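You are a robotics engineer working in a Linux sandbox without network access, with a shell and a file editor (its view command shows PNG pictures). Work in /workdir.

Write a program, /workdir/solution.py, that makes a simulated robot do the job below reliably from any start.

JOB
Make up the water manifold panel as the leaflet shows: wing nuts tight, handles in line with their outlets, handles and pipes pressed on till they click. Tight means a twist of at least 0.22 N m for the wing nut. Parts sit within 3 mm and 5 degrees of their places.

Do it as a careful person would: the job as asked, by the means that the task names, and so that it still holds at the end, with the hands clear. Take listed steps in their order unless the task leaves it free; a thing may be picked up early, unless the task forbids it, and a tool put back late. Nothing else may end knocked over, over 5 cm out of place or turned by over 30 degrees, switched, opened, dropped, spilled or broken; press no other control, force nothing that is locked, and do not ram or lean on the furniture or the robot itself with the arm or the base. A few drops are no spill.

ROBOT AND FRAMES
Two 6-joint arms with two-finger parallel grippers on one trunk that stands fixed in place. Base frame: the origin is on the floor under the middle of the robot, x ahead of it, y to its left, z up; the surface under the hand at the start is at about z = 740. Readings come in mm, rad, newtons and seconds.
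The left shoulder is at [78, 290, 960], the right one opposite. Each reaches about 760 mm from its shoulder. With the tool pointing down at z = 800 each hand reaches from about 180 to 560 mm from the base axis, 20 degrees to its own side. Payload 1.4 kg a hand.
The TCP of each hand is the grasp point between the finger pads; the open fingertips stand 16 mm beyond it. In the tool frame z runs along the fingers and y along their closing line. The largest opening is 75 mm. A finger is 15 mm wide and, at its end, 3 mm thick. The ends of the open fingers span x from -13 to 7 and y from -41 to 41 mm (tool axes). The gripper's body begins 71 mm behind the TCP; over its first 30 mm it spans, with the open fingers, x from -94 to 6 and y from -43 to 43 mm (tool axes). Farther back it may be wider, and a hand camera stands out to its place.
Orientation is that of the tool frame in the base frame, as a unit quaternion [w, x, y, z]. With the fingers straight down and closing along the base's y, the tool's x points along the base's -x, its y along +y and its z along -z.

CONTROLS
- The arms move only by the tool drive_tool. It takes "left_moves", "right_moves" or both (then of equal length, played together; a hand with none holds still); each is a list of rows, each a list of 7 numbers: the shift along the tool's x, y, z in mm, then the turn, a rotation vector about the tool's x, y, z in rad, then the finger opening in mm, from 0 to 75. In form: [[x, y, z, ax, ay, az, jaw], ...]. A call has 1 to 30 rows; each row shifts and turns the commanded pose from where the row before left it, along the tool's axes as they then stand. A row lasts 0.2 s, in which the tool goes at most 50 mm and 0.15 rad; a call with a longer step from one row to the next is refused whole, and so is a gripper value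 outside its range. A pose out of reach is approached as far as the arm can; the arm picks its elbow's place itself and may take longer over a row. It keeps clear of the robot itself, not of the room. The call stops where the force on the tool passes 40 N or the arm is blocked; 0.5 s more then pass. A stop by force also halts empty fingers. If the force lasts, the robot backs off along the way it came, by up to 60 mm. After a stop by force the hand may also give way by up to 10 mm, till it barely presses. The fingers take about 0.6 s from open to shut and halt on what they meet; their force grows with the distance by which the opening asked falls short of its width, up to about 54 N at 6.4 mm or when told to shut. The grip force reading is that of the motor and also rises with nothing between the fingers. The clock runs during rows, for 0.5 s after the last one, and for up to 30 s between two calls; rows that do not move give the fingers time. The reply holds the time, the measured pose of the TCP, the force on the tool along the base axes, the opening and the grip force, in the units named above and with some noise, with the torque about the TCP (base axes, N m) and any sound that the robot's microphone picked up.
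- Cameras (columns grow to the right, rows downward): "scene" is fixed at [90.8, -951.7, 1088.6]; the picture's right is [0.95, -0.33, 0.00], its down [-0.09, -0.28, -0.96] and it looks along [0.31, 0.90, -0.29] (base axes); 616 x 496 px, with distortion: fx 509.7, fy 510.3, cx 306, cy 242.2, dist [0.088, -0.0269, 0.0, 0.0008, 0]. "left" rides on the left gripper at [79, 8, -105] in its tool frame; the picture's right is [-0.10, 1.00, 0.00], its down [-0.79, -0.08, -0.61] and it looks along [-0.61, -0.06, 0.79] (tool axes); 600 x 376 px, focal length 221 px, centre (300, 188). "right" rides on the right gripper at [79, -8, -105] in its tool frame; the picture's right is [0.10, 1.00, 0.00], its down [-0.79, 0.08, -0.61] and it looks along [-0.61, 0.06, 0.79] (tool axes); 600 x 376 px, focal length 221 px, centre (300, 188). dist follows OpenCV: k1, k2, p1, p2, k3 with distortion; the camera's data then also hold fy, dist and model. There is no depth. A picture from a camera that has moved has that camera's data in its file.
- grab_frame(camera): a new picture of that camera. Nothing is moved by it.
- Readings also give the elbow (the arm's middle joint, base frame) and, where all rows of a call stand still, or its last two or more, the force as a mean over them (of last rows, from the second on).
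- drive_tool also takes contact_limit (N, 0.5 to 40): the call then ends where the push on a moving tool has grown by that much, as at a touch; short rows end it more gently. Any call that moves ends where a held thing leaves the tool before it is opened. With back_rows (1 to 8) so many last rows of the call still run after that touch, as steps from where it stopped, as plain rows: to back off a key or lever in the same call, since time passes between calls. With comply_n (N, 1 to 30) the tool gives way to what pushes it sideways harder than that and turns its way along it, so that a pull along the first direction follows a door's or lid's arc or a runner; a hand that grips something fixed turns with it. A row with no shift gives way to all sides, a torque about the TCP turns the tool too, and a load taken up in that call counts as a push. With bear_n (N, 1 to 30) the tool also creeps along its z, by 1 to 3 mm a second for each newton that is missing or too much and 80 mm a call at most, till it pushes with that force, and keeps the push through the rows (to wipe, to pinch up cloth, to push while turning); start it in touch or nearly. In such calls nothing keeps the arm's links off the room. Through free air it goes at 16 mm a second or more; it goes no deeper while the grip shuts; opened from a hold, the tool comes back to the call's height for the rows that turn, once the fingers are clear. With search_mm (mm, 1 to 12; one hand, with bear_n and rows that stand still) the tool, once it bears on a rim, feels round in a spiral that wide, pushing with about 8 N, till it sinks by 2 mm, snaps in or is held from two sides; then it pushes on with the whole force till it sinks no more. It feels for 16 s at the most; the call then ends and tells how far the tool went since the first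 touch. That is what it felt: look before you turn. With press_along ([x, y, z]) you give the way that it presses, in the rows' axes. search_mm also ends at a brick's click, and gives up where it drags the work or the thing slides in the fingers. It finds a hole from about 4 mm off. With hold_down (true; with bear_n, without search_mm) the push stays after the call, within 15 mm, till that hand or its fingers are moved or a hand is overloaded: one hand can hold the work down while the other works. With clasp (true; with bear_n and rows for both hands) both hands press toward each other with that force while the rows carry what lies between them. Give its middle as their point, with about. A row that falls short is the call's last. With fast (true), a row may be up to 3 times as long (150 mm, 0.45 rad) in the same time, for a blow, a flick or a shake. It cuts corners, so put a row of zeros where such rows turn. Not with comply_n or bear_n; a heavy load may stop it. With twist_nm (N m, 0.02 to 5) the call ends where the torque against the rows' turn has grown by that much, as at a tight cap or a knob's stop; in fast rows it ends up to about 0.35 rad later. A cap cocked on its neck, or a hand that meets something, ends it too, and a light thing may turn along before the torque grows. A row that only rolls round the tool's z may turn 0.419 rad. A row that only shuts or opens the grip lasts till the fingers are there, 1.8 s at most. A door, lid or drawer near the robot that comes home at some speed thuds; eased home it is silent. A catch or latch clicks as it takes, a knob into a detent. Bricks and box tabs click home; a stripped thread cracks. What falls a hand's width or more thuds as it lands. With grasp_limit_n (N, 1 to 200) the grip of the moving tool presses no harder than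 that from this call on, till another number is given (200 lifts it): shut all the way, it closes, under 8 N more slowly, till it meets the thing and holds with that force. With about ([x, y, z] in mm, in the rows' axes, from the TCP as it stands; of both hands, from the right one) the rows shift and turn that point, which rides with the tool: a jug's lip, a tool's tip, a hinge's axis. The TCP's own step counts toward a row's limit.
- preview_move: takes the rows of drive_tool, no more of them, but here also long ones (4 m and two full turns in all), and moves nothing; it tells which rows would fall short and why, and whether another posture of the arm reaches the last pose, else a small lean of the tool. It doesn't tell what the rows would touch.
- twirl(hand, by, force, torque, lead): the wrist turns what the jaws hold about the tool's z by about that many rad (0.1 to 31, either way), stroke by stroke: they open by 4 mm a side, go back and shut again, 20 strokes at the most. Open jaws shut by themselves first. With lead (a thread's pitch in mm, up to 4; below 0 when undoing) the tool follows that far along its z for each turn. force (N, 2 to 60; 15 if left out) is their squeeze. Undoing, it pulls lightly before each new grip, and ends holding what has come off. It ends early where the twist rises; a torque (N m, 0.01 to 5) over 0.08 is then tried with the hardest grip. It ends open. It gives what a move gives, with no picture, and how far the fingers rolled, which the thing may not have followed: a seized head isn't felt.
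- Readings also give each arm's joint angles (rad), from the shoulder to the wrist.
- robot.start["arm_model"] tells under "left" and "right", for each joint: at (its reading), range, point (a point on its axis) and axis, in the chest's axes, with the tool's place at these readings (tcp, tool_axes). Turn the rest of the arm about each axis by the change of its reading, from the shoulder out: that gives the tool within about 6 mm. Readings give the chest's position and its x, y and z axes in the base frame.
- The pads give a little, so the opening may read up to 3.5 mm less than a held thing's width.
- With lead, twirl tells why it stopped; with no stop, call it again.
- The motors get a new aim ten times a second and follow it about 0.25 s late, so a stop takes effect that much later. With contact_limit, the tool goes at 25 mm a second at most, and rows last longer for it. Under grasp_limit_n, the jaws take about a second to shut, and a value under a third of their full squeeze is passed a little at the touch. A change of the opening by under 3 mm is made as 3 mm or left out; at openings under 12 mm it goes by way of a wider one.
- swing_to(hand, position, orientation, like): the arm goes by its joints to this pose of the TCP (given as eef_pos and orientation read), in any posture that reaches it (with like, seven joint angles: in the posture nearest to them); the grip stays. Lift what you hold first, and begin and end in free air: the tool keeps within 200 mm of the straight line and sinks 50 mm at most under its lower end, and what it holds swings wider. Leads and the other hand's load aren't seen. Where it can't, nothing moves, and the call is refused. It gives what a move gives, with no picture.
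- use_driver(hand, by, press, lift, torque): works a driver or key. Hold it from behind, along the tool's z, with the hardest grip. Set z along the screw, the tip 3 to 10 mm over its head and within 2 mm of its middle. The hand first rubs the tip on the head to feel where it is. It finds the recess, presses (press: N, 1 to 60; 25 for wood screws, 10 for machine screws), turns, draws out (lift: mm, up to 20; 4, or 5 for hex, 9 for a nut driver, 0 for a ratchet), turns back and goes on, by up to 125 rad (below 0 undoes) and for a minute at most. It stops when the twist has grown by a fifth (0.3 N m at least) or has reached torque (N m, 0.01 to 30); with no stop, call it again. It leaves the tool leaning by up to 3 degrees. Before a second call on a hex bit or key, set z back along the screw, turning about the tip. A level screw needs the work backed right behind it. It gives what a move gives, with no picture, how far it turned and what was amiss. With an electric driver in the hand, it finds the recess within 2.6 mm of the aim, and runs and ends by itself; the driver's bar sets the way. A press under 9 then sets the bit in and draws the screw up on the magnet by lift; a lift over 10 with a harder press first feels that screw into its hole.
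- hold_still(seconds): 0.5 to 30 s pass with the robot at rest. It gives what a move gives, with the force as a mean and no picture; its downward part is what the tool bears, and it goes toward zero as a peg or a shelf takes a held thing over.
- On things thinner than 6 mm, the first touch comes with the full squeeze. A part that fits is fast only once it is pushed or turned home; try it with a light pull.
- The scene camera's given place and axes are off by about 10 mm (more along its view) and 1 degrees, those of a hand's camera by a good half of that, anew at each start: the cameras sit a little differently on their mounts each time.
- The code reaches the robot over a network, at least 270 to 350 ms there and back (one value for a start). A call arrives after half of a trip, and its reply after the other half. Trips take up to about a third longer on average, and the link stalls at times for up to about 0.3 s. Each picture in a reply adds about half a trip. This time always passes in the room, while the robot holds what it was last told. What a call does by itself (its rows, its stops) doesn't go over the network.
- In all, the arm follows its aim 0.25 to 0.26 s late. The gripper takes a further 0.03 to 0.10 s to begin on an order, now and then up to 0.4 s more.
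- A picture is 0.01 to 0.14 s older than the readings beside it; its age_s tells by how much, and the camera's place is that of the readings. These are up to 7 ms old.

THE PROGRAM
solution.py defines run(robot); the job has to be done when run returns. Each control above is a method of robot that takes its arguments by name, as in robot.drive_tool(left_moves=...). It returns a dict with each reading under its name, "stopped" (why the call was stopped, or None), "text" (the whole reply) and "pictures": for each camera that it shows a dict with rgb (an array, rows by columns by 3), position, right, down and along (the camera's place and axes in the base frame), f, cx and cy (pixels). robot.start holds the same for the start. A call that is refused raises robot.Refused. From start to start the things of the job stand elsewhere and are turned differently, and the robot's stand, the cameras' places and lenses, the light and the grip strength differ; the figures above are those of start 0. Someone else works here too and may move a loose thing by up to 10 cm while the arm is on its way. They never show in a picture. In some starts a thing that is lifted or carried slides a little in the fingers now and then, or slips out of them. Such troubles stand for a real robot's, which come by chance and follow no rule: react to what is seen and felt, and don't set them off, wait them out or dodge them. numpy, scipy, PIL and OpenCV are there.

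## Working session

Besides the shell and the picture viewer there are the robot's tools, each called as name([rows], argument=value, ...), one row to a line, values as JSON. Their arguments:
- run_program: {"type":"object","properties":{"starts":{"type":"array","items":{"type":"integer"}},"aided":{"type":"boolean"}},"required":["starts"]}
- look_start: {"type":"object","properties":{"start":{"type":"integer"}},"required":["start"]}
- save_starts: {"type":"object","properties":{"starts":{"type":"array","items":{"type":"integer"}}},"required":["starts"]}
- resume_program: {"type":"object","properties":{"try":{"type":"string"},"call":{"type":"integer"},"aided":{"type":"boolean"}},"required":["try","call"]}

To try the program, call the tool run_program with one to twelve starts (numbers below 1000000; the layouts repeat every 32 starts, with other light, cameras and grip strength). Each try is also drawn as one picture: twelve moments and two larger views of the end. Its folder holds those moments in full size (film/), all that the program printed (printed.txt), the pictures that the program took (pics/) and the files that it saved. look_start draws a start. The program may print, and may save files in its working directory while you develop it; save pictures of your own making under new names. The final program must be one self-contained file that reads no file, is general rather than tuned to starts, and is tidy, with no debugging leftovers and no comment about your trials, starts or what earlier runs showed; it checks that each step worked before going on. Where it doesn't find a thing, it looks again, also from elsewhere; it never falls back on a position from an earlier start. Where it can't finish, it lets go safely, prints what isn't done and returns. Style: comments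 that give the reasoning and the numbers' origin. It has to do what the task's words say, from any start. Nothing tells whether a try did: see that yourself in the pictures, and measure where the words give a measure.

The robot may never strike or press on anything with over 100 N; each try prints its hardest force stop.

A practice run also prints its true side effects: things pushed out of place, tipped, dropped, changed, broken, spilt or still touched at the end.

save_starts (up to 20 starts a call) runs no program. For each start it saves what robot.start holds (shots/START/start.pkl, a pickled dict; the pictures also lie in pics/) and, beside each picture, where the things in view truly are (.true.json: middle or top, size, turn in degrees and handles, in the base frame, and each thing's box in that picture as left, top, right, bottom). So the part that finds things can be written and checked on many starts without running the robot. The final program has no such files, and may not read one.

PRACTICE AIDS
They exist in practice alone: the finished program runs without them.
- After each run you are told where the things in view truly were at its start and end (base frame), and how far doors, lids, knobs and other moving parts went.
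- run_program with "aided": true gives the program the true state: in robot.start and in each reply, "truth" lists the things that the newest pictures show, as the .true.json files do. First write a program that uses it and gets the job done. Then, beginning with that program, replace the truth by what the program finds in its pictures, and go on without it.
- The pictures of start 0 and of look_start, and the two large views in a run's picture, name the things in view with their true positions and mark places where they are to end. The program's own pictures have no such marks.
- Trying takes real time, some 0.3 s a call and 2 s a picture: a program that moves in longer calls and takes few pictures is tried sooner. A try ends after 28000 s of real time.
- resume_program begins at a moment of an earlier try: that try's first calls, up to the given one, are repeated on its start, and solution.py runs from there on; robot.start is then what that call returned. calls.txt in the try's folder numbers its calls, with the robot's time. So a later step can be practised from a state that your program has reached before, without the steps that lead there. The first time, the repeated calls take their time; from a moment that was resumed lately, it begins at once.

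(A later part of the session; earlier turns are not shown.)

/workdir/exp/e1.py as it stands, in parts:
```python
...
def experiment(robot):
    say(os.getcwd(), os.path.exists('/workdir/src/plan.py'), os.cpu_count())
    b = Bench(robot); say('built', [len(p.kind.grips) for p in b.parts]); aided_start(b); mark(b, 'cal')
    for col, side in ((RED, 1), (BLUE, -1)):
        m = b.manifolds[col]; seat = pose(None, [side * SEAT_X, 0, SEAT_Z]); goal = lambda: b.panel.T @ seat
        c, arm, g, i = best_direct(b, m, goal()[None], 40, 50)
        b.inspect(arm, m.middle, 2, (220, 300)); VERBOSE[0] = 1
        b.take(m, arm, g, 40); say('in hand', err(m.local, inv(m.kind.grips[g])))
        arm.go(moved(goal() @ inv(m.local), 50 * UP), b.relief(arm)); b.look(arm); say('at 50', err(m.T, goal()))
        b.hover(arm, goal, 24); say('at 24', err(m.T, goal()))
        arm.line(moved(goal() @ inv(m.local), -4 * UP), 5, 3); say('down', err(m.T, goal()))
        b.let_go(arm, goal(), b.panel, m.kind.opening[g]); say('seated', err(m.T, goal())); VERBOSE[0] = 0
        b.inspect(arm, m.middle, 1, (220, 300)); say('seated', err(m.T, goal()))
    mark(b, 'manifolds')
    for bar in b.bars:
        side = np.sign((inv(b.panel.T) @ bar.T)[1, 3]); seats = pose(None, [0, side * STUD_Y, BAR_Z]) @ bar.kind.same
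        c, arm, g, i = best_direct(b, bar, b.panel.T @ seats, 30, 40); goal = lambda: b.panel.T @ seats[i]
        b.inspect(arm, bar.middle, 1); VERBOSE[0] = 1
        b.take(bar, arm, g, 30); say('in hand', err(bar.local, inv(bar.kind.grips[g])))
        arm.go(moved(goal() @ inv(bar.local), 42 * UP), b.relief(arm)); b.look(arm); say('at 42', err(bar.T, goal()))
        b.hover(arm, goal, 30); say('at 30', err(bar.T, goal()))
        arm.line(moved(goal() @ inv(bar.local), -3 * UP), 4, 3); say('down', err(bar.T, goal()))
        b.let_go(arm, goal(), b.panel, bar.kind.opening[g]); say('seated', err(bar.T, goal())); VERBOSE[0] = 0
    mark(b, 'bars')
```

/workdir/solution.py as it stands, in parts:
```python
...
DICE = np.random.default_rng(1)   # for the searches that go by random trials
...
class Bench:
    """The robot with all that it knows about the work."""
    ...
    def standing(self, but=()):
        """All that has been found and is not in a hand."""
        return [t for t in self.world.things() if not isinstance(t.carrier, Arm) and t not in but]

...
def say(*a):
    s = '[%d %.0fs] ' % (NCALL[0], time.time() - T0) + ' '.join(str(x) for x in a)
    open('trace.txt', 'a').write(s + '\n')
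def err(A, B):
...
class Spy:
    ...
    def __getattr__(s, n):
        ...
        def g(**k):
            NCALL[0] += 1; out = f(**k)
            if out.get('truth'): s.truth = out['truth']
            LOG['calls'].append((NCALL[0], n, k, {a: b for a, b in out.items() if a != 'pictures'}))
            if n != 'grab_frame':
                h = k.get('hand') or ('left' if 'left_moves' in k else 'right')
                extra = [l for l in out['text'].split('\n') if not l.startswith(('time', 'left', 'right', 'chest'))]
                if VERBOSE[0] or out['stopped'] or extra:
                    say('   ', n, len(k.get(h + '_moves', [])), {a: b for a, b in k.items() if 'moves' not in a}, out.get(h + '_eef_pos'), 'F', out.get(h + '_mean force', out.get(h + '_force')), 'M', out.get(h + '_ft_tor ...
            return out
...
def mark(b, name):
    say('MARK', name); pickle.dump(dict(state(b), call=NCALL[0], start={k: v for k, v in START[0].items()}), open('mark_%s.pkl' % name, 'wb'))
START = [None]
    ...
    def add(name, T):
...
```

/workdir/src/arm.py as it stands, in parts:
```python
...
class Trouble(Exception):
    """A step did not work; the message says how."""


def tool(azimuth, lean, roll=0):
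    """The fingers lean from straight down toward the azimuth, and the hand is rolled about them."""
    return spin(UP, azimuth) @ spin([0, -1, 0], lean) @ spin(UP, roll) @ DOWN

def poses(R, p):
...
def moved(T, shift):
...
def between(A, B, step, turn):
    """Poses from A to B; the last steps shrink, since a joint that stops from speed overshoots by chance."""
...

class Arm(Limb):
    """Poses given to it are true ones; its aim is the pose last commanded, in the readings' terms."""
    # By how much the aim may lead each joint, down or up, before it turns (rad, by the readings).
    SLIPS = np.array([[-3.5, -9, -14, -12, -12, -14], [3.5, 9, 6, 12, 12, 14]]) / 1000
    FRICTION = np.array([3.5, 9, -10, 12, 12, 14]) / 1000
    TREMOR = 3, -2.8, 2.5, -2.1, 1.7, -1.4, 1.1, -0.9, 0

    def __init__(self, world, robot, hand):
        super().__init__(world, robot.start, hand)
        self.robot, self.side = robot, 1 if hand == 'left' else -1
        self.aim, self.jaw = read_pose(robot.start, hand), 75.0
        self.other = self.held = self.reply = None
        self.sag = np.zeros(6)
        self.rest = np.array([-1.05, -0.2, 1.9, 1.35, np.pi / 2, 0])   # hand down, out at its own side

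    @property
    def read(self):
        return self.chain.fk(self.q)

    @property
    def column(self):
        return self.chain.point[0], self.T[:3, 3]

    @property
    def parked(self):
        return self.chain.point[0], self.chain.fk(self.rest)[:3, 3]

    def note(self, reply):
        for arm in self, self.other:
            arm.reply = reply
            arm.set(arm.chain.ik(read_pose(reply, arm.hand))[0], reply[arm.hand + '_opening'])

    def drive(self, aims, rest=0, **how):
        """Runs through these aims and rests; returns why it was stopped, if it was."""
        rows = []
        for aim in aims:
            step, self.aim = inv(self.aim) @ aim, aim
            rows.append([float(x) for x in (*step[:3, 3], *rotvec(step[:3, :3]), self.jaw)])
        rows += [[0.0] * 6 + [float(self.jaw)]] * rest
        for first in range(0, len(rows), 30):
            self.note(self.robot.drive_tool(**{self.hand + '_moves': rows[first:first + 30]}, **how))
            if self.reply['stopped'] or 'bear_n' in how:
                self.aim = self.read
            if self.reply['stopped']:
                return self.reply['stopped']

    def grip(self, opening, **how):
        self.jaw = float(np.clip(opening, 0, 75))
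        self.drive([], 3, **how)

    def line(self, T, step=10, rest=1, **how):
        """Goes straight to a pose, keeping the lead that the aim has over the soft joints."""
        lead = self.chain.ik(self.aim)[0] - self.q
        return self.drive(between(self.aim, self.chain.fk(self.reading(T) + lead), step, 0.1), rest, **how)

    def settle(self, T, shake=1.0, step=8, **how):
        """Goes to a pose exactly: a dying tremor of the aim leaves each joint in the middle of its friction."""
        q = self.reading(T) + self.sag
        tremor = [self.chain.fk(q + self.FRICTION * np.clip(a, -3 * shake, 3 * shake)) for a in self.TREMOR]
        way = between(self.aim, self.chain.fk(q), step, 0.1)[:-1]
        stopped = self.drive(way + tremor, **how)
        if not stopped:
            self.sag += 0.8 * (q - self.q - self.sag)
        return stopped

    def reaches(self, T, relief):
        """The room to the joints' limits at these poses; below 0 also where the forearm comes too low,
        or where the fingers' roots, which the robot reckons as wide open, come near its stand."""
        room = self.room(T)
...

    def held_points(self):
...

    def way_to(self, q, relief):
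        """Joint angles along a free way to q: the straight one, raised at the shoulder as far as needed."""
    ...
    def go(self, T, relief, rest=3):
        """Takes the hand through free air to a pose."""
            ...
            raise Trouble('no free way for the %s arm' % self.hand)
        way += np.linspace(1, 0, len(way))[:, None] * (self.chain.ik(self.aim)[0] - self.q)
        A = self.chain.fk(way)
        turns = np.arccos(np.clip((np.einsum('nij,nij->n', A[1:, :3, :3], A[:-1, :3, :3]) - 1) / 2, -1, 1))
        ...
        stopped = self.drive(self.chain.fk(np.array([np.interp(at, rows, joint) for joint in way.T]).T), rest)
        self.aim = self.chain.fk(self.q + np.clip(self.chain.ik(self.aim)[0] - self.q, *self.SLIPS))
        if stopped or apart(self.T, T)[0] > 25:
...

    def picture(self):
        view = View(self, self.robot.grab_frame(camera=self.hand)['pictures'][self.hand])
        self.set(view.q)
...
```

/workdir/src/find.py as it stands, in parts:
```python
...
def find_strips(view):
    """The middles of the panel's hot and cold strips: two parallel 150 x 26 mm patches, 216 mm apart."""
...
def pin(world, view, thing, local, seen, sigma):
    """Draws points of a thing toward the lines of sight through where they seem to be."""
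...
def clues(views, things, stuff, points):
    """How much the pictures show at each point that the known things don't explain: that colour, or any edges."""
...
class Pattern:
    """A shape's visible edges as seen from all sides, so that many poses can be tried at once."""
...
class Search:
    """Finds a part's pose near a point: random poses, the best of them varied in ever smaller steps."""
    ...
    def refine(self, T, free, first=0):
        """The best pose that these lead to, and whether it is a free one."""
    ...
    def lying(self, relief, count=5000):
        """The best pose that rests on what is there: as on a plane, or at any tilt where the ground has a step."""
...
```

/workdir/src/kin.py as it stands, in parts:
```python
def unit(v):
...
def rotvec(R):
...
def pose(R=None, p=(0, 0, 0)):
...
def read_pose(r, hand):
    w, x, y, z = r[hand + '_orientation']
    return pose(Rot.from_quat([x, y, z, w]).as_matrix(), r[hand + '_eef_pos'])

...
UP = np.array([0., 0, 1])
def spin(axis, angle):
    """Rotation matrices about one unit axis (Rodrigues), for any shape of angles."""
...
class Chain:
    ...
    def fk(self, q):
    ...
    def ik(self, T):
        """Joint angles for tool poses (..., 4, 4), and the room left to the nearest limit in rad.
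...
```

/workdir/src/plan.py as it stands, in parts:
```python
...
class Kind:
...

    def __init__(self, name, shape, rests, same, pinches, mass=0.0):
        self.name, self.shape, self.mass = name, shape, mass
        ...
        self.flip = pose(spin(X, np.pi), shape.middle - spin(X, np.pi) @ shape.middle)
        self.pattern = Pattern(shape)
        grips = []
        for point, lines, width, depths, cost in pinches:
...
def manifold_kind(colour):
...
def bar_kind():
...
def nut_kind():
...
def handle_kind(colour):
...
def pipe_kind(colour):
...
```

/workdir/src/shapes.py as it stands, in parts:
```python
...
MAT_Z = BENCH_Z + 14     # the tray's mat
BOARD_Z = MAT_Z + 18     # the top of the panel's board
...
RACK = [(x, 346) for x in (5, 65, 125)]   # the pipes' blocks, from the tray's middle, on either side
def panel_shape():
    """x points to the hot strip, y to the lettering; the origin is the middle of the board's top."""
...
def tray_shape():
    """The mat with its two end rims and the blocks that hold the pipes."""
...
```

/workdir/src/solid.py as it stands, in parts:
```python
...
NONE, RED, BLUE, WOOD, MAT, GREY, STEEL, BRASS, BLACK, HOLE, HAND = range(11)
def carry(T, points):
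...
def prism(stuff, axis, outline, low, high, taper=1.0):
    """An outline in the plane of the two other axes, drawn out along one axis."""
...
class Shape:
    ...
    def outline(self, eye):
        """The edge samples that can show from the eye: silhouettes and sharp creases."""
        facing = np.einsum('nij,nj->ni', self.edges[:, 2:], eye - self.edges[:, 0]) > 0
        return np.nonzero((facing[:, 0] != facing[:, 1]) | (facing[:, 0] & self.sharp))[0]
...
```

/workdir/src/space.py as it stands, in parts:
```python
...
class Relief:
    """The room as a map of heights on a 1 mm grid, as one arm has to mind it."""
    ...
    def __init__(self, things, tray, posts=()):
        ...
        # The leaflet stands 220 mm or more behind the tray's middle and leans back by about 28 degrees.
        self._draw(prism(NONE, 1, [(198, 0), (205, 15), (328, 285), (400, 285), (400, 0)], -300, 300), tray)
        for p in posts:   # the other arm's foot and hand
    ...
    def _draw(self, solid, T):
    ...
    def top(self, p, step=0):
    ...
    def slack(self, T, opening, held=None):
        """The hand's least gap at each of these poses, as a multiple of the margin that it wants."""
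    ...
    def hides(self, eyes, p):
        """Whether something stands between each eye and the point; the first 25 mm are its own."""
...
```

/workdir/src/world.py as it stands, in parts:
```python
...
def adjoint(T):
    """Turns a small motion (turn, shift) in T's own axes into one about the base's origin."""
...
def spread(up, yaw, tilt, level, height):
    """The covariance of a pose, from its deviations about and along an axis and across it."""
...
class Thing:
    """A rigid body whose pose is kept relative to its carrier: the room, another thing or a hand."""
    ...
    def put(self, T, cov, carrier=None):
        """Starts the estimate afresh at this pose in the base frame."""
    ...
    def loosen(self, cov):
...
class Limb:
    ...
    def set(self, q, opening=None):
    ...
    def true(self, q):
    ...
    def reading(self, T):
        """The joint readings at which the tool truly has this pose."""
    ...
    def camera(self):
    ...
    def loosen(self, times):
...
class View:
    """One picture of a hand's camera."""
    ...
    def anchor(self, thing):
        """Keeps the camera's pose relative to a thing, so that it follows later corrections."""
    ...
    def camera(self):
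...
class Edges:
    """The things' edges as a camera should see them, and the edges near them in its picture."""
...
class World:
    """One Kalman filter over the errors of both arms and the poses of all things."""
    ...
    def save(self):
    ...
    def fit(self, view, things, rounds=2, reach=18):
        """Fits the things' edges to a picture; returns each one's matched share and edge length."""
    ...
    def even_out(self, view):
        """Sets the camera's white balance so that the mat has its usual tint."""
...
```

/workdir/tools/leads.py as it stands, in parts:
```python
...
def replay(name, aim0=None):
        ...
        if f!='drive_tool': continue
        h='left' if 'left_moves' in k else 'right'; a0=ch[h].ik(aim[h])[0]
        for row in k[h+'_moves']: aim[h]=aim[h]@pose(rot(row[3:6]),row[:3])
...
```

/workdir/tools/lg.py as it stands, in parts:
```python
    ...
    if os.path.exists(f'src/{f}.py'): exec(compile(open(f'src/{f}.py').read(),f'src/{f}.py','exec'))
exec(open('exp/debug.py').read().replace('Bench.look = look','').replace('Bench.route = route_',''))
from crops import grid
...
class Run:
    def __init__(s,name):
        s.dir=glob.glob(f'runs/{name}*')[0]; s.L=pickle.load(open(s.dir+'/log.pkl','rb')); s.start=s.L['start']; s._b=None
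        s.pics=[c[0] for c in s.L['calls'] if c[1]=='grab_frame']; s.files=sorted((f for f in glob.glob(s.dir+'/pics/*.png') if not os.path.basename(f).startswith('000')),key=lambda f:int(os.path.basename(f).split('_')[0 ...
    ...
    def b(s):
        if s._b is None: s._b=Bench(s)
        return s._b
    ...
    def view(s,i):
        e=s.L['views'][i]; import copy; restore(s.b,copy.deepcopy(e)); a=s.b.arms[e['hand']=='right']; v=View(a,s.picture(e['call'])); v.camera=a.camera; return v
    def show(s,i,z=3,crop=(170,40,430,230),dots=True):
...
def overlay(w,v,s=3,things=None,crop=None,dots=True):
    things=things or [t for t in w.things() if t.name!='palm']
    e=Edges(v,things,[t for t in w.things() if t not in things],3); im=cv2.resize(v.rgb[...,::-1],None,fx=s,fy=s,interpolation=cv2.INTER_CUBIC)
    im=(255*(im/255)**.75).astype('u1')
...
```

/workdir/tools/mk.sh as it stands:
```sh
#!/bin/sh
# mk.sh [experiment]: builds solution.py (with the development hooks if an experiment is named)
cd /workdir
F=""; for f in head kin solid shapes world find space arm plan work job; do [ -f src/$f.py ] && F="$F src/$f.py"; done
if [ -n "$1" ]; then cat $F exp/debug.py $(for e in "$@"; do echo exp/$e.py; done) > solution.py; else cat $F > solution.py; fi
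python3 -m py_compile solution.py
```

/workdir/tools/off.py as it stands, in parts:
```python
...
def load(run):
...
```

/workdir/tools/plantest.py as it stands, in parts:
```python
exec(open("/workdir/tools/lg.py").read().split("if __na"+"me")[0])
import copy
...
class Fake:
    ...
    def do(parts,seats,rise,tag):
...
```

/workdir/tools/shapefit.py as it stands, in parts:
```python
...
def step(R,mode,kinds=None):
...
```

```bash
cd /workdir && python3 - <<'E'
s=open('/workdir/src/arm.py').read()
a=s.index("class Arm(Limb):"); b=s.index("    def reaches(")
s=s[:a]+'''class Arm(Limb):
    """Poses given to it are true ones; its aim is the pose last commanded, in the readings' terms."""
    # By how much the aim may lead each joint before it turns, in rad, by the readings. The elbow's
    # sign is opposite so that, in a tremor, it takes back most of what the shoulder moves the hand.
    FRICTION = np.array([3.5, 9, -10, 12, 12, 14]) / 1000
    TREMOR = np.array([3, -2.8, 2.5, -2.1, 1.7, -1.4, 1.1, -0.9, 0])
    STIFF = 1.4   # N for each mm that the aim lies beyond a touch, by the readings

    def __init__(self, world, robot, hand):
        super().__init__(world, robot.start, hand)
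        self.robot, self.side = robot, 1 if hand == 'left' else -1
        self.aim, self.jaw = read_pose(robot.start, hand), 75.0
        self.other = self.held = self.reply = None
        self.sounds = ''
        self.rest = np.array([-1.05, -0.2, 1.9, 1.35, np.pi / 2, 0])   # hand down, out at its own side

    @property
    def read(self):
        return self.chain.fk(self.q)

    @property
    def lead(self):
        return self.chain.ik(self.aim)[0] - self.q

    @property
    def column(self):
        return self.chain.point[0], self.T[:3, 3]

    @property
    def parked(self):
        return self.chain.point[0], self.chain.fk(self.rest)[:3, 3]

    @property
    def push(self):
        """The upward force on the tool, in N."""
        return self.reply.get(self.hand + '_mean force', self.reply[self.hand + '_force'])[2]

    def _call(self, rows, **how):
        reply = self.robot.drive_tool(**{self.hand + '_moves': [[*map(float, row), self.jaw] for row in rows]}, **how)
        self.sounds += str(reply.get('heard', ''))
        for arm in self, self.other:
            arm.reply = reply
            arm.set(arm.chain.ik(read_pose(reply, arm.hand))[0], reply[arm.hand + '_opening'])
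        return reply['stopped']

    def drive(self, aims, rest=0, **how):
        """Runs through these aims and rests; returns why it was stopped, if it was."""
        steps = [inv(a) @ b for a, b in zip([self.aim, *aims], aims)]
        rows = [np.r_[step[:3, 3], rotvec(step[:3, :3])] for step in steps] + [np.zeros(6)] * rest
        for first in range(0, len(rows), 30):
            stopped = self._call(rows[first:first + 30], **how)
            if stopped:   # the arm falls back to where it was stopped, and that is its new aim
                self._call(np.zeros((2, 6)))
                self.aim = self.read
            elif steps:
                self.aim = aims[min(first + 30, len(aims)) - 1]
            if self.held is not None and self.jaw == 0 and self.opening < 0.6 * self.held.width - 2:
                raise Slipped('the %s slipped out of the fingers' % self.held.name)
            if stopped:
                return stopped

    def grip(self, opening):
        self.jaw = float(np.clip(opening, 0, 75))
        self.drive([], 2)

    def line(self, T, step=10, rest=1, **how):
        """Goes straight to a pose, keeping the lead that the aim has over the soft joints."""
        return self.drive(between(self.aim, self.chain.fk(self.reading(T) + self.lead), step, 0.1), rest, **how)

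    def settle(self, T, shake=3, free=True):
        """Goes to a pose exactly: a dying tremor of the aim leaves each joint in the middle of its friction."""
        goal = self.chain.fk(self.reading(T))
        way = between(self.aim, goal, 6, 0.09) + [goal] * 4
        tremor = np.r_[np.zeros(max(len(way) - len(self.TREMOR), 0)), self.TREMOR.clip(-shake, shake)]
        q = self.chain.ik(np.array(way + [goal] * (len(tremor) - len(way))))[0]
        stopped = self.drive(self.chain.fk(q + np.outer(tremor, self.FRICTION)))
        if stopped:
            raise Trouble('the %s arm was %s' % (self.hand, stopped))
        if free:   # what lead is left comes from the load or from my reckoning of the aim
            self.aim = self.chain.fk(self.q + 0.45 * self.lead)

'''+s[b:]
s=s.replace('''    """A step did not work; the message says how."""
''','''    """A step did not work; the message says how."""


class Slipped(Trouble):
    """What the hand held is gone."""
''')
s=s.replace("(self.chain.ik(self.aim)[0] - self.q)\n        A =","self.lead\n        A =")
s=s.replace("self.aim = self.chain.fk(self.q + np.clip(self.chain.ik(self.aim)[0] - self.q, *self.SLIPS))","self.aim = self.chain.fk(self.q + self.lead.clip(-abs(self.FRICTION), abs(self.FRICTION)))")
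open('/workdir/src/arm.py','w').write(s)
E
cat > src/work.py <<'E'


# ---------------------------------------------------------------- looking

class Part(Thing):
    def __init__(self, world, kind):
        super().__init__(world, kind.name, kind.shape)
        self.kind, self.seat = kind, None   # the seat is set once it is fitted
        self.width = self.home = None       # as it was last gripped, and where

    @property
    def middle(self):
        return carry(self.T, self.shape.middle[None])[0]

    def doubt(self, yaw, tilt, level, height):
        """The covariance of its pose when it may have turned about its middle and shifted."""
        A = adjoint(pose(None, self.shape.middle))
        return A @ spread(self.T[2, :3], yaw, tilt, level, height) @ A.T


class Lookout:
    """The robot with all that it knows about the work, and how it comes to know it."""
    SURE, LOST = 0.55, 0.36   # a thing's share of matched edges: it is surely there; it is not
    HIGH = MAT_Z + 125        # the fingers keep above this till all tall things are found

    def __init__(self, robot):
        self.robot, self.world, self.views = robot, World(), []
        self.arms = left, right = [Arm(self.world, robot, hand) for hand in ('left', 'right')]
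        left.other, right.other = right, left
        self.panel, self.tray = Thing(self.world, 'panel', panel_shape()), Thing(self.world, 'tray', tray_shape())

        def several(kind, count):
            return [Part(self.world, kind) for _ in range(count)]

        self.manifolds = {colour: several(manifold_kind(colour), 1) for colour in (RED, BLUE)}
        self.pipes = {colour: several(pipe_kind(colour), 3) for colour in (RED, BLUE)}
        self.handles = {colour: several(handle_kind(colour), 3) for colour in (RED, BLUE)}
        self.bars, self.nuts = several(bar_kind(), 2), several(nut_kind(), 2)
        self.parts = [m for m in self.world.members if isinstance(m, Part)]

    def standing(self, but=()):
        """All that has been found and is not in a hand."""
        return [t for t in self.world.things() if not isinstance(t.carrier, Arm) and t not in but]

    def relief(self, posts=(), but=()):
        return Relief(self.standing(but), None if self.tray.local is None else self.tray.T, posts)

    def nearest(self, point):
        return min(self.arms, key=lambda arm: np.linalg.norm(point - arm.chain.point[0]))

    def look(self, arm, watch=None, doubt=(0.08, 0.05, 2.5, 1)):
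        """Takes a picture and fits all that is known to it; the watched part is allowed to have moved."""
        world, view = self.world, arm.picture()
        things = self.standing() + [arm.fingers] + [arm.held] * (arm.held is not None)
        ground = [self.panel, self.tray] + [part for part in self.parts if part.seat is not None]
        before, fits = world.save(), []
        # Where the picture and the model disagree, the arm's play has flipped or the panel was shoved.
        for play, shove in ((0, 0), (4, 0), (1, 5)):
            world.restore(before)
            arm.loosen(play)
            self.panel.loosen(spread(Z, shove / 200, 0, shove, 0))
            view.report = world.fit(view, things)
            share = view.share(*ground)
            fits.append((self.SURE if share is None else share - 0.05 * len(fits), view.report, world.save()))
            if fits[-1][0] >= self.SURE:
                break
        share, view.report, after = max(fits, key=lambda fit: fit[0])
        world.restore(after if share > self.LOST else before)
        if arm.held is not None:   # it may have slid along the pads or turned between them
            A = adjoint(inv(arm.held.local) @ pose(None, [0, 0, 8]))
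            self._refit(view, arm.held, A @ np.diag(np.array([0.04, 0.2, 0.06, 3.5, 0.4, 3.5]) ** 2) @ A.T)
        if watch is not None:
            self._refit(view, watch, watch.doubt(*doubt))
        world.even_out(view)
        view.anchor(self.panel if self.tray.local is None else self.tray)
        self.views = self.views[-11:] + [view]
        return view

    def _refit(self, view, part, cov):
        """Fits a part again with more freedom, and keeps that if it is clearly better."""
        first, saved = view.share(part), self.world.save()
        if first is not None and first < 0.88:
            part.loosen(cov)
            report = self.world.fit(view, [part], 3)
            if part in report and report[part][0] > first + 0.06 and report[part][1] > 0.7 * view.report[part][1]:
                view.report.update(report)
            else:
                self.world.restore(saved)

    def viewpoint(self, arm, target, relief, distance, low, unlike=()):
        """A near pose from which the hand's camera sees the point freely and from a new side."""
        count = 3000
        azimuth, lean, roll, u, v, far = DICE.uniform([-np.pi, 0, -np.pi, -0.3, -0.5, distance[0]],
                                                      [np.pi, 0.75, np.pi, 0.3, -0.25, distance[1]], (count, 6)).T
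        R = tool(azimuth, lean, roll)
        seen = carry(arm.lens, unit(np.c_[u, v, np.ones(count)]) * far[:, None])
        T = poses(R, target - np.einsum('nij,nj->ni', R, seen))
        T = T[T[:, 2, 3] > low + 16]
        T = T[arm.reaches(T, relief) > 0.1]
        eyes = (T @ arm.lens)[:, :3, 3]
        sights = unit(eyes - target)
        cost = np.linalg.norm((arm.chain.ik(T)[0] - arm.q) * [1, 1, 1, 0.5, 0.5, 0.3], axis=1) + 6 * (0.75 - sights[:, 2]).clip(0)
        for sight in unlike:
            cost += 6 * (0.65 - np.linalg.norm(sights - sight, axis=1)).clip(0)
        best = np.argsort(cost)[:300]
        opening, held = max(arm.opening, arm.jaw), arm.held_points()
        best = best[(relief.slack(moved(T[best], -10 * UP), opening, held) > 1.9) & ~relief.hides(eyes[best], target)]
        return T[best[0]] if len(best) else None

    def park(self, arm):
        if abs(arm.q - arm.rest).max() > 0.2:
            arm.go(arm.true(arm.rest), self.relief(), 0)

    def visit(self, arm, target, distance, low, unlike=()):
        """Takes the camera to where it sees the point, from farther off if need be; tells whether it could."""
        self.park(arm.other)
        relief = self.relief(arm.other.column)
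        for more in (0, 70, 160):
            T = self.viewpoint(arm, target, relief, np.add(distance, more), low, [unit(v.camera[:3, 3] - target) for v in unlike])
            if T is not None and arm.way_to(arm.reading(T), relief) is not None:
                arm.go(T, relief)
                return True
        return False

    def inspect(self, target, count=2, arm=None, **how):
        """Looks closely at a point from so many sides."""
        arm, views = arm or self.nearest(target), []
        for _ in range(count):
            if self.visit(arm, target, (165, 200), target[2] + 30, views):
                views.append(self.look(arm, **how))
        return views

    def find_panel(self, arm, fresh):
        """Finds the panel by its two strips and looks at it till the arm's errors are known."""
        self.park(arm.other)
        good = []
        for turn in range(12):
            if self.panel.local is None or fresh or turn > 5 and not good:
                # From 330 mm out the camera sees the bench up to the leaflet; the arm pans till the strips show.
                azimuth = -arm.side * (0.65, 1.0, 0.3, 1.3, 0)[turn % 5]
                p = arm.chain.point[0] + spin(UP, azimuth) @ [330, 0, 0]
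                arm.go(pose(tool(azimuth, 0.05), [p[0], p[1], MAT_Z + 240]), self.relief(arm.other.column))
            elif not self.visit(arm, self.panel.T[:3, 3], (260, 330), self.HIGH, good[-3:]):
                continue
            view, saved = arm.picture(), self.world.save()
            strips = find_strips(view)
            if strips and fresh:
                hot, cold = strips
                self.panel.put(pose(spin(UP, np.arctan2(*(hot - cold)[1::-1])), (hot + cold) / 2 - 4 * UP), spread(Z, 0.2, 0.001, 40, 0.1))
            if strips and len(good) < 2:
                pin(self.world, view, self.panel, [[108.2, 0, 4], [-108.2, 0, 4]], strips, 4)
            if strips or good:
                view.report = self.world.fit(view, [self.panel, arm.fingers], 3)
            if (view.share(self.panel) or 0) > 0.5:
                fresh = False
                view.anchor(self.panel)
                self.world.even_out(view)
                good.append(view)
                if len(good) == 4:
                    return
            else:
                self.world.restore(saved)
        raise Trouble('the %s camera does not find the panel' % arm.hand)

    def find_tray(self, arm):
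        """The panel lies about in the tray's middle; the mat's rim tells where exactly."""
        T = moved(self.panel.T, (MAT_Z - BOARD_Z) * UP)
        T = T @ pose(spin(Z, -np.pi / 2 * np.sign(T[1, 0]) + np.pi / 2 * 0) if 0 else np.eye(3))
        for turn in range(6):
            guess = pose(self.panel.T[:3, :3] @ spin(Z, np.pi * (self.panel.T[0, 0] < 0)), T[:3, 3])
            if self.visit(arm, carry(guess, np.array([[-40 + 15 * turn, arm.side * 230, 0]]))[0], (290, 350), self.HIGH):
                view, saved = arm.picture(), self.world.save()
                self.world.fit(view, [self.panel, arm.fingers])
                self.tray.put(guess, spread(Z, 0.06, 0.001, 15 + 10 * turn, 0.3))
                view.report = self.world.fit(view, [self.tray, self.panel], 4, 50)
                if (view.share(self.tray) or 0) > 0.55:
                    return
                self.world.restore(saved)
        raise Trouble('I do not find the tray')

    def recognise(self, part, views, point, reach, least):
        """Sets the part where the pictures show one of its kind near the point, if they do."""
        search = Search(views, part.kind, point, reach, self.standing([part]))
        if not search.patches:
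            return False
        T, free = search.lying(self.relief(but=[part]))
        if search.share(T) < least:
            return False
        part.put(T, np.eye(6), self.tray)
        part.put(T, part.doubt(0.05, 0.1 if free else 0.015, 1.5, 1.5 if free else 0.4), self.tray)
        return True

    def hunches(self, kind, views, count):
        """The places that most likely hold an unknown part of this kind."""
        grid = carry(self.tray.T, np.mgrid[-260:213:4, -520:521:4, 0:1][..., 0].transpose(1, 2, 0))
        grid[..., 2] = self.relief().top(grid) + min(kind.shape.radius / 3, 20)
        density = cv2.GaussianBlur(clues(views, self.standing(), kind.pattern.own, grid), (0, 0), kind.shape.radius / 11)
        peaks = (density == cv2.dilate(density, np.ones((int(kind.shape.radius / 4) * 2 + 1,) * 2))) & (density > 0.03)
        return grid[peaks][np.argsort(-density[peaks])[:count]]

    def pick_out(self, parts, views):
        """Finds in these pictures those of the parts that are still missing."""
        for kind in dict.fromkeys(part.kind for part in parts):
            missing = [part for part in parts if part.kind is kind and part.local is None]
            for point in self.hunches(kind, views, 3 * len(missing) + 2) if missing else ():
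                if missing and self.recognise(missing[0], views, point, 8 + kind.shape.radius / 3, kind.least):
                    missing.pop(0)

    def find_pipes(self, views):
        """Which colour of pipe stands in each of the tray's blocks, if any."""
        for x, y in [(x, side * y) for x, y in RACK for side in (1, -1)]:
            T = self.tray.T @ pose(None, [x, y, 0])
            if all(np.linalg.norm(t.T[:3, 3] - T[:3, 3]) > 20 for t in self.standing()):
                for pipe in [next((p for p in pipes if p.local is None), None) for pipes in self.pipes.values()]:
                    search = pipe and Search(views, pipe.kind, T[:3, 3] + 55 * UP, 15, self.standing())
                    if search and search.patches and search.share(search.refine(T[None], np.zeros(1, bool), 3)[0]) > pipe.kind.least:
                        pipe.put(T, spread(Z, 0.01, 0.01, 1, 0.3), self.tray)
                        break

    def survey(self):
        """Calibrates each arm on the panel and looks over its half of the tray."""
        views = []
        for arm in self.arms:
            view = View(arm, self.robot.start['pictures'][arm.hand])
            arm.set(view.q)
            self.world.fit(view, [arm.fingers], 3, 32)
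            arm.jaw = 0.0   # shut fingers hide least
        for arm in self.arms:
            self.find_panel(arm, self.panel.local is None)
            if self.tray.local is None:
                self.find_tray(arm)
            own = []
            for x, y in ((150, 60), (60, 290), (-110, 350), (-130, 220), (-150, 70)):
                if self.visit(arm, carry(self.tray.T, np.array([[x, arm.side * y, 0]]))[0], (235, 280), self.HIGH, own[-1:]):
                    own.append(self.look(arm))
            views += own
        self.pick_out(self.manifolds[RED] + self.manifolds[BLUE], views)
        self.find_pipes(views)
        self.pick_out(self.parts, views)
E
python3 - <<'E'
s=open('/workdir/src/work.py').read()
s=s.replace("        T = T @ pose(spin(Z, -np.pi / 2 * np.sign(T[1, 0]) + np.pi / 2 * 0) if 0 else np.eye(3))\n","")
open('/workdir/src/work.py','w').write(s)
s=open('/workdir/src/space.py').read()
s=s.replace("        self._draw(prism(NONE, 1, [(198, 0), (205, 15), (328, 285), (400, 285), (400, 0)], -300, 300), tray)","        if tray is not None:\n            self._draw(prism(NONE, 1, [(198, 0), (205, 15), (328, 285), (400, 285), (400, 0)], -300, 300), tray)")
open('/workdir/src/space.py','w').write(s)
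s=open('/workdir/src/plan.py').read()
s=s.replace("        self.pattern = Pattern(shape)\n","        self.pattern, self.least = Pattern(shape), 0.4\n")
open('/workdir/src/plan.py','w').write(s)
E
cat > exp/debug.py <<'E'

# ---- development only
import pickle, time, os, sys, traceback, copy
np.set_printoptions(suppress=True, linewidth=200, precision=2)
LOG = dict(views=[], calls=[]); T0 = time.time(); NCALL = [0]; VERBOSE = [0]; START = [None]; BENCH = [None]
def say(*a):
    s = '[%d %.0fs] ' % (NCALL[0], time.time() - T0) + ' '.join(str(x) for x in a)
    open('trace.txt', 'a').write(s + '\n')
def err(A, B):
    return np.r_[A[:3, 3] - B[:3, 3], np.degrees(rotvec(A[:3, :3] @ B[:3, :3].T))].round(1)
class Spy:
    def __init__(s, r): s.r = r; s.start = r.start; s.Refused = r.Refused; s.truth = r.start.get('truth')
    def __getattr__(s, n):
        f = getattr(s.r, n)
        def g(**k):
            NCALL[0] += 1; out = f(**k)
            if out.get('truth'): s.truth = out['truth']
            LOG['calls'].append((NCALL[0], n, k, {a: b for a, b in out.items() if a not in ('pictures', 'text')}))
            if n != 'grab_frame':
                h = k.get('hand') or ('left' if 'left_moves' in k else 'right')
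                extra = [l for l in out['text'].split('\n') if not l.startswith(('time', 'left', 'right', 'chest', 'stopped'))]
                if VERBOSE[0] or out['stopped'] or extra:
                    say('   ', len(k.get(h + '_moves', [])), {a: b for a, b in k.items() if 'moves' not in a}, out.get(h + '_eef_pos'), 'F', out.get(h + '_mean force', out.get(h + '_force')), 'M', out.get(h + '_ft_torque'), 'o', out.get(h + '_opening'), (out['stopped'] or '')[:80], extra or '')
            return out
        return g
def state(b):
    m = b.world.members
    return dict(P=b.world.P.copy(), m=[{k: (('ref', m.index(v)) if any(v is x for x in m) else v) for k, v in t.__dict__.items()
        if k in ('local', 'carrier', 'error', 'q', 'q_seen', 'load', 'balance', 'aim', 'jaw', 'held', 'mount', 'seat', 'opening', 'width', 'home')} for t in m])
def restore(b, s):
    m = b.world.members; b.world.P = s['P'].copy() if 'P' in s else b.world.P
    for t, d in zip(m, s['m']):
        for k, v in d.items():
            if k != 'opening': setattr(t, k, m[v[1]] if isinstance(v, tuple) and len(v) and isinstance(v[0], str) and v[0] == 'ref' else v)
        if 'opening' in d: t.set(t.q, d['opening'])
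def mark(b, name):
    say('MARK', name); pickle.dump(dict(state(b), call=NCALL[0], start=START[0]), open('mark_%s.pkl' % name, 'wb'))
def short(t): return ''.join(w[:3] for w in t.name.split()[:2])
def hook(cls, name):
    def deco(g):
        f = getattr(cls, name); setattr(cls, name, lambda s, *a, **k: g(f, s, *a, **k))
    return deco
def log_view(b, v):
    st = state(b); del st['P']; LOG['views'].append(dict(copy.deepcopy(st), call=NCALL[0], hand=v.limb.hand, report={b.world.members.index(t): r for t, r in v.report.items()})); v.index = len(LOG['views']) - 1
def hooks():
    @hook(Lookout, '__init__')
    def _(f, b, robot): f(b, robot); BENCH[0] = b
    @hook(View, 'anchor')
    def _(f, v, thing):
        f(v, thing); b = BENCH[0]; log_view(b, v); arm = v.limb
        say('look', v.index, arm.hand[0], ' '.join('%s %.2f' % (short(t), q) for t, (q, n) in v.report.items() if n > 25 and (q < .45 or t is arm.held or t is b.panel or t is b.tray or t is WATCH[0])))
    @hook(Lookout, 'look')
    def _(f, b, arm, watch=None, *a, **k): WATCH[0] = watch; return f(b, arm, watch, *a, **k)
    @hook(Search, 'share')
    def _(f, s, T):
        q = f(s, T); say('search', s.kind.name, s.point.round(), '->', carry(T, s.kind.shape.middle[None])[0].round(), 'tilt %.0f' % np.degrees(np.arccos(T[2, 2].clip(-1, 1))), '%.2f' % q); return q
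    for name in MORE: name()
WATCH = [None]; MORE = []
def dump(): LOG['start'] = START[0]; pickle.dump(LOG, open('log.pkl', 'wb'))
def run(robot):
    r = Spy(robot); START[0] = robot.start; hooks()
    try: experiment(r)
    except Exception: print(traceback.format_exc()[-300:]); say(traceback.format_exc())
    dump(); print('calls', NCALL[0], 'secs', round(time.time() - T0), 'cpu', round(time.process_time()))
def resumed(robot, path, cls):
    s = pickle.load(open(path, 'rb')); now = robot.start; robot.start = START[0] = s['start']; b = cls(robot); restore(b, s); NCALL[0] = s['call']
    return b
def truth(b, word, near):
    c = [t for t in b.robot.truth or [] if word in t['name']]
    if not c: return None
    t = min(c, key=lambda t: np.linalg.norm(np.array(t['centre']) - near)); return t['centre'], t['yaw'], t['tilt']
E
cat > exp/s1.py <<'E'
def experiment(robot):
    b = Lookout(robot); b.survey(); mark(b, 'survey')
    for p in b.handles[RED] + b.nuts[:1]:
        if p.local is not None:
            v = b.inspect(p.middle); b.recognise(p, v, p.middle, 10, .4)
E
python3 - <<'E'
s=open('/workdir/tools/lg.py').read()
s=s.replace("exec(open('exp/debug.py').read().replace('Bench.look = look','').replace('Bench.route = route_',''))","exec(open('exp/debug.py').read())").replace("s._b=Bench(s)","s._b=globals().get('Job',Lookout)(s)")
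s=s.replace("v.camera=a.camera; return v","v.anchor(s.b.panel if s.b.tray.local is None else s.b.tray); return v").replace("Edges(v,things,[t for t in w.things() if t not in things],3)","Edges(v,things,3)")
s=s.replace("glob.glob(f'runs/{name}*')[0]","(glob.glob(f'runs/{name}')+glob.glob(f'runs/{name}*'))[0]")
open('/workdir/tools/lg.py','w').write(s)
E
cp /tmp/src_old/work.py /workdir/tools/work_old.txt; tools/mk.sh s1; python3 - <<'E'
exec(open("/workdir/tools/plantest.py").read().split("if __na"+"me")[0])
t=time.time(); b=Lookout(Fake(0)); print(time.time()-t)
E
```

```text
4.662816524505615
```

```bash
cd /workdir && ls && wc -l src/*.py exp/*.py
```

```text
D.pkl
__pycache__
exp
par.pkl
pics
runs
shots
solution.py
src
start0
tools
view
   186 src/arm.py
   222 src/find.py
     9 src/head.py
   100 src/kin.py
   189 src/plan.py
    96 src/shapes.py
   101 src/solid.py
    93 src/space.py
   238 src/work.py
   445 src/world.py
    48 exp/collect.py
    36 exp/common.py
    71 exp/debug.py
    34 exp/e1.py
    12 exp/e2.py
    19 exp/e3.py
    22 exp/e4.py
    13 exp/e5.py
    26 exp/e6.py
    23 exp/e7.py
    19 exp/e8.py
    30 exp/e9.py
     5 exp/s1.py
  2037 total
```

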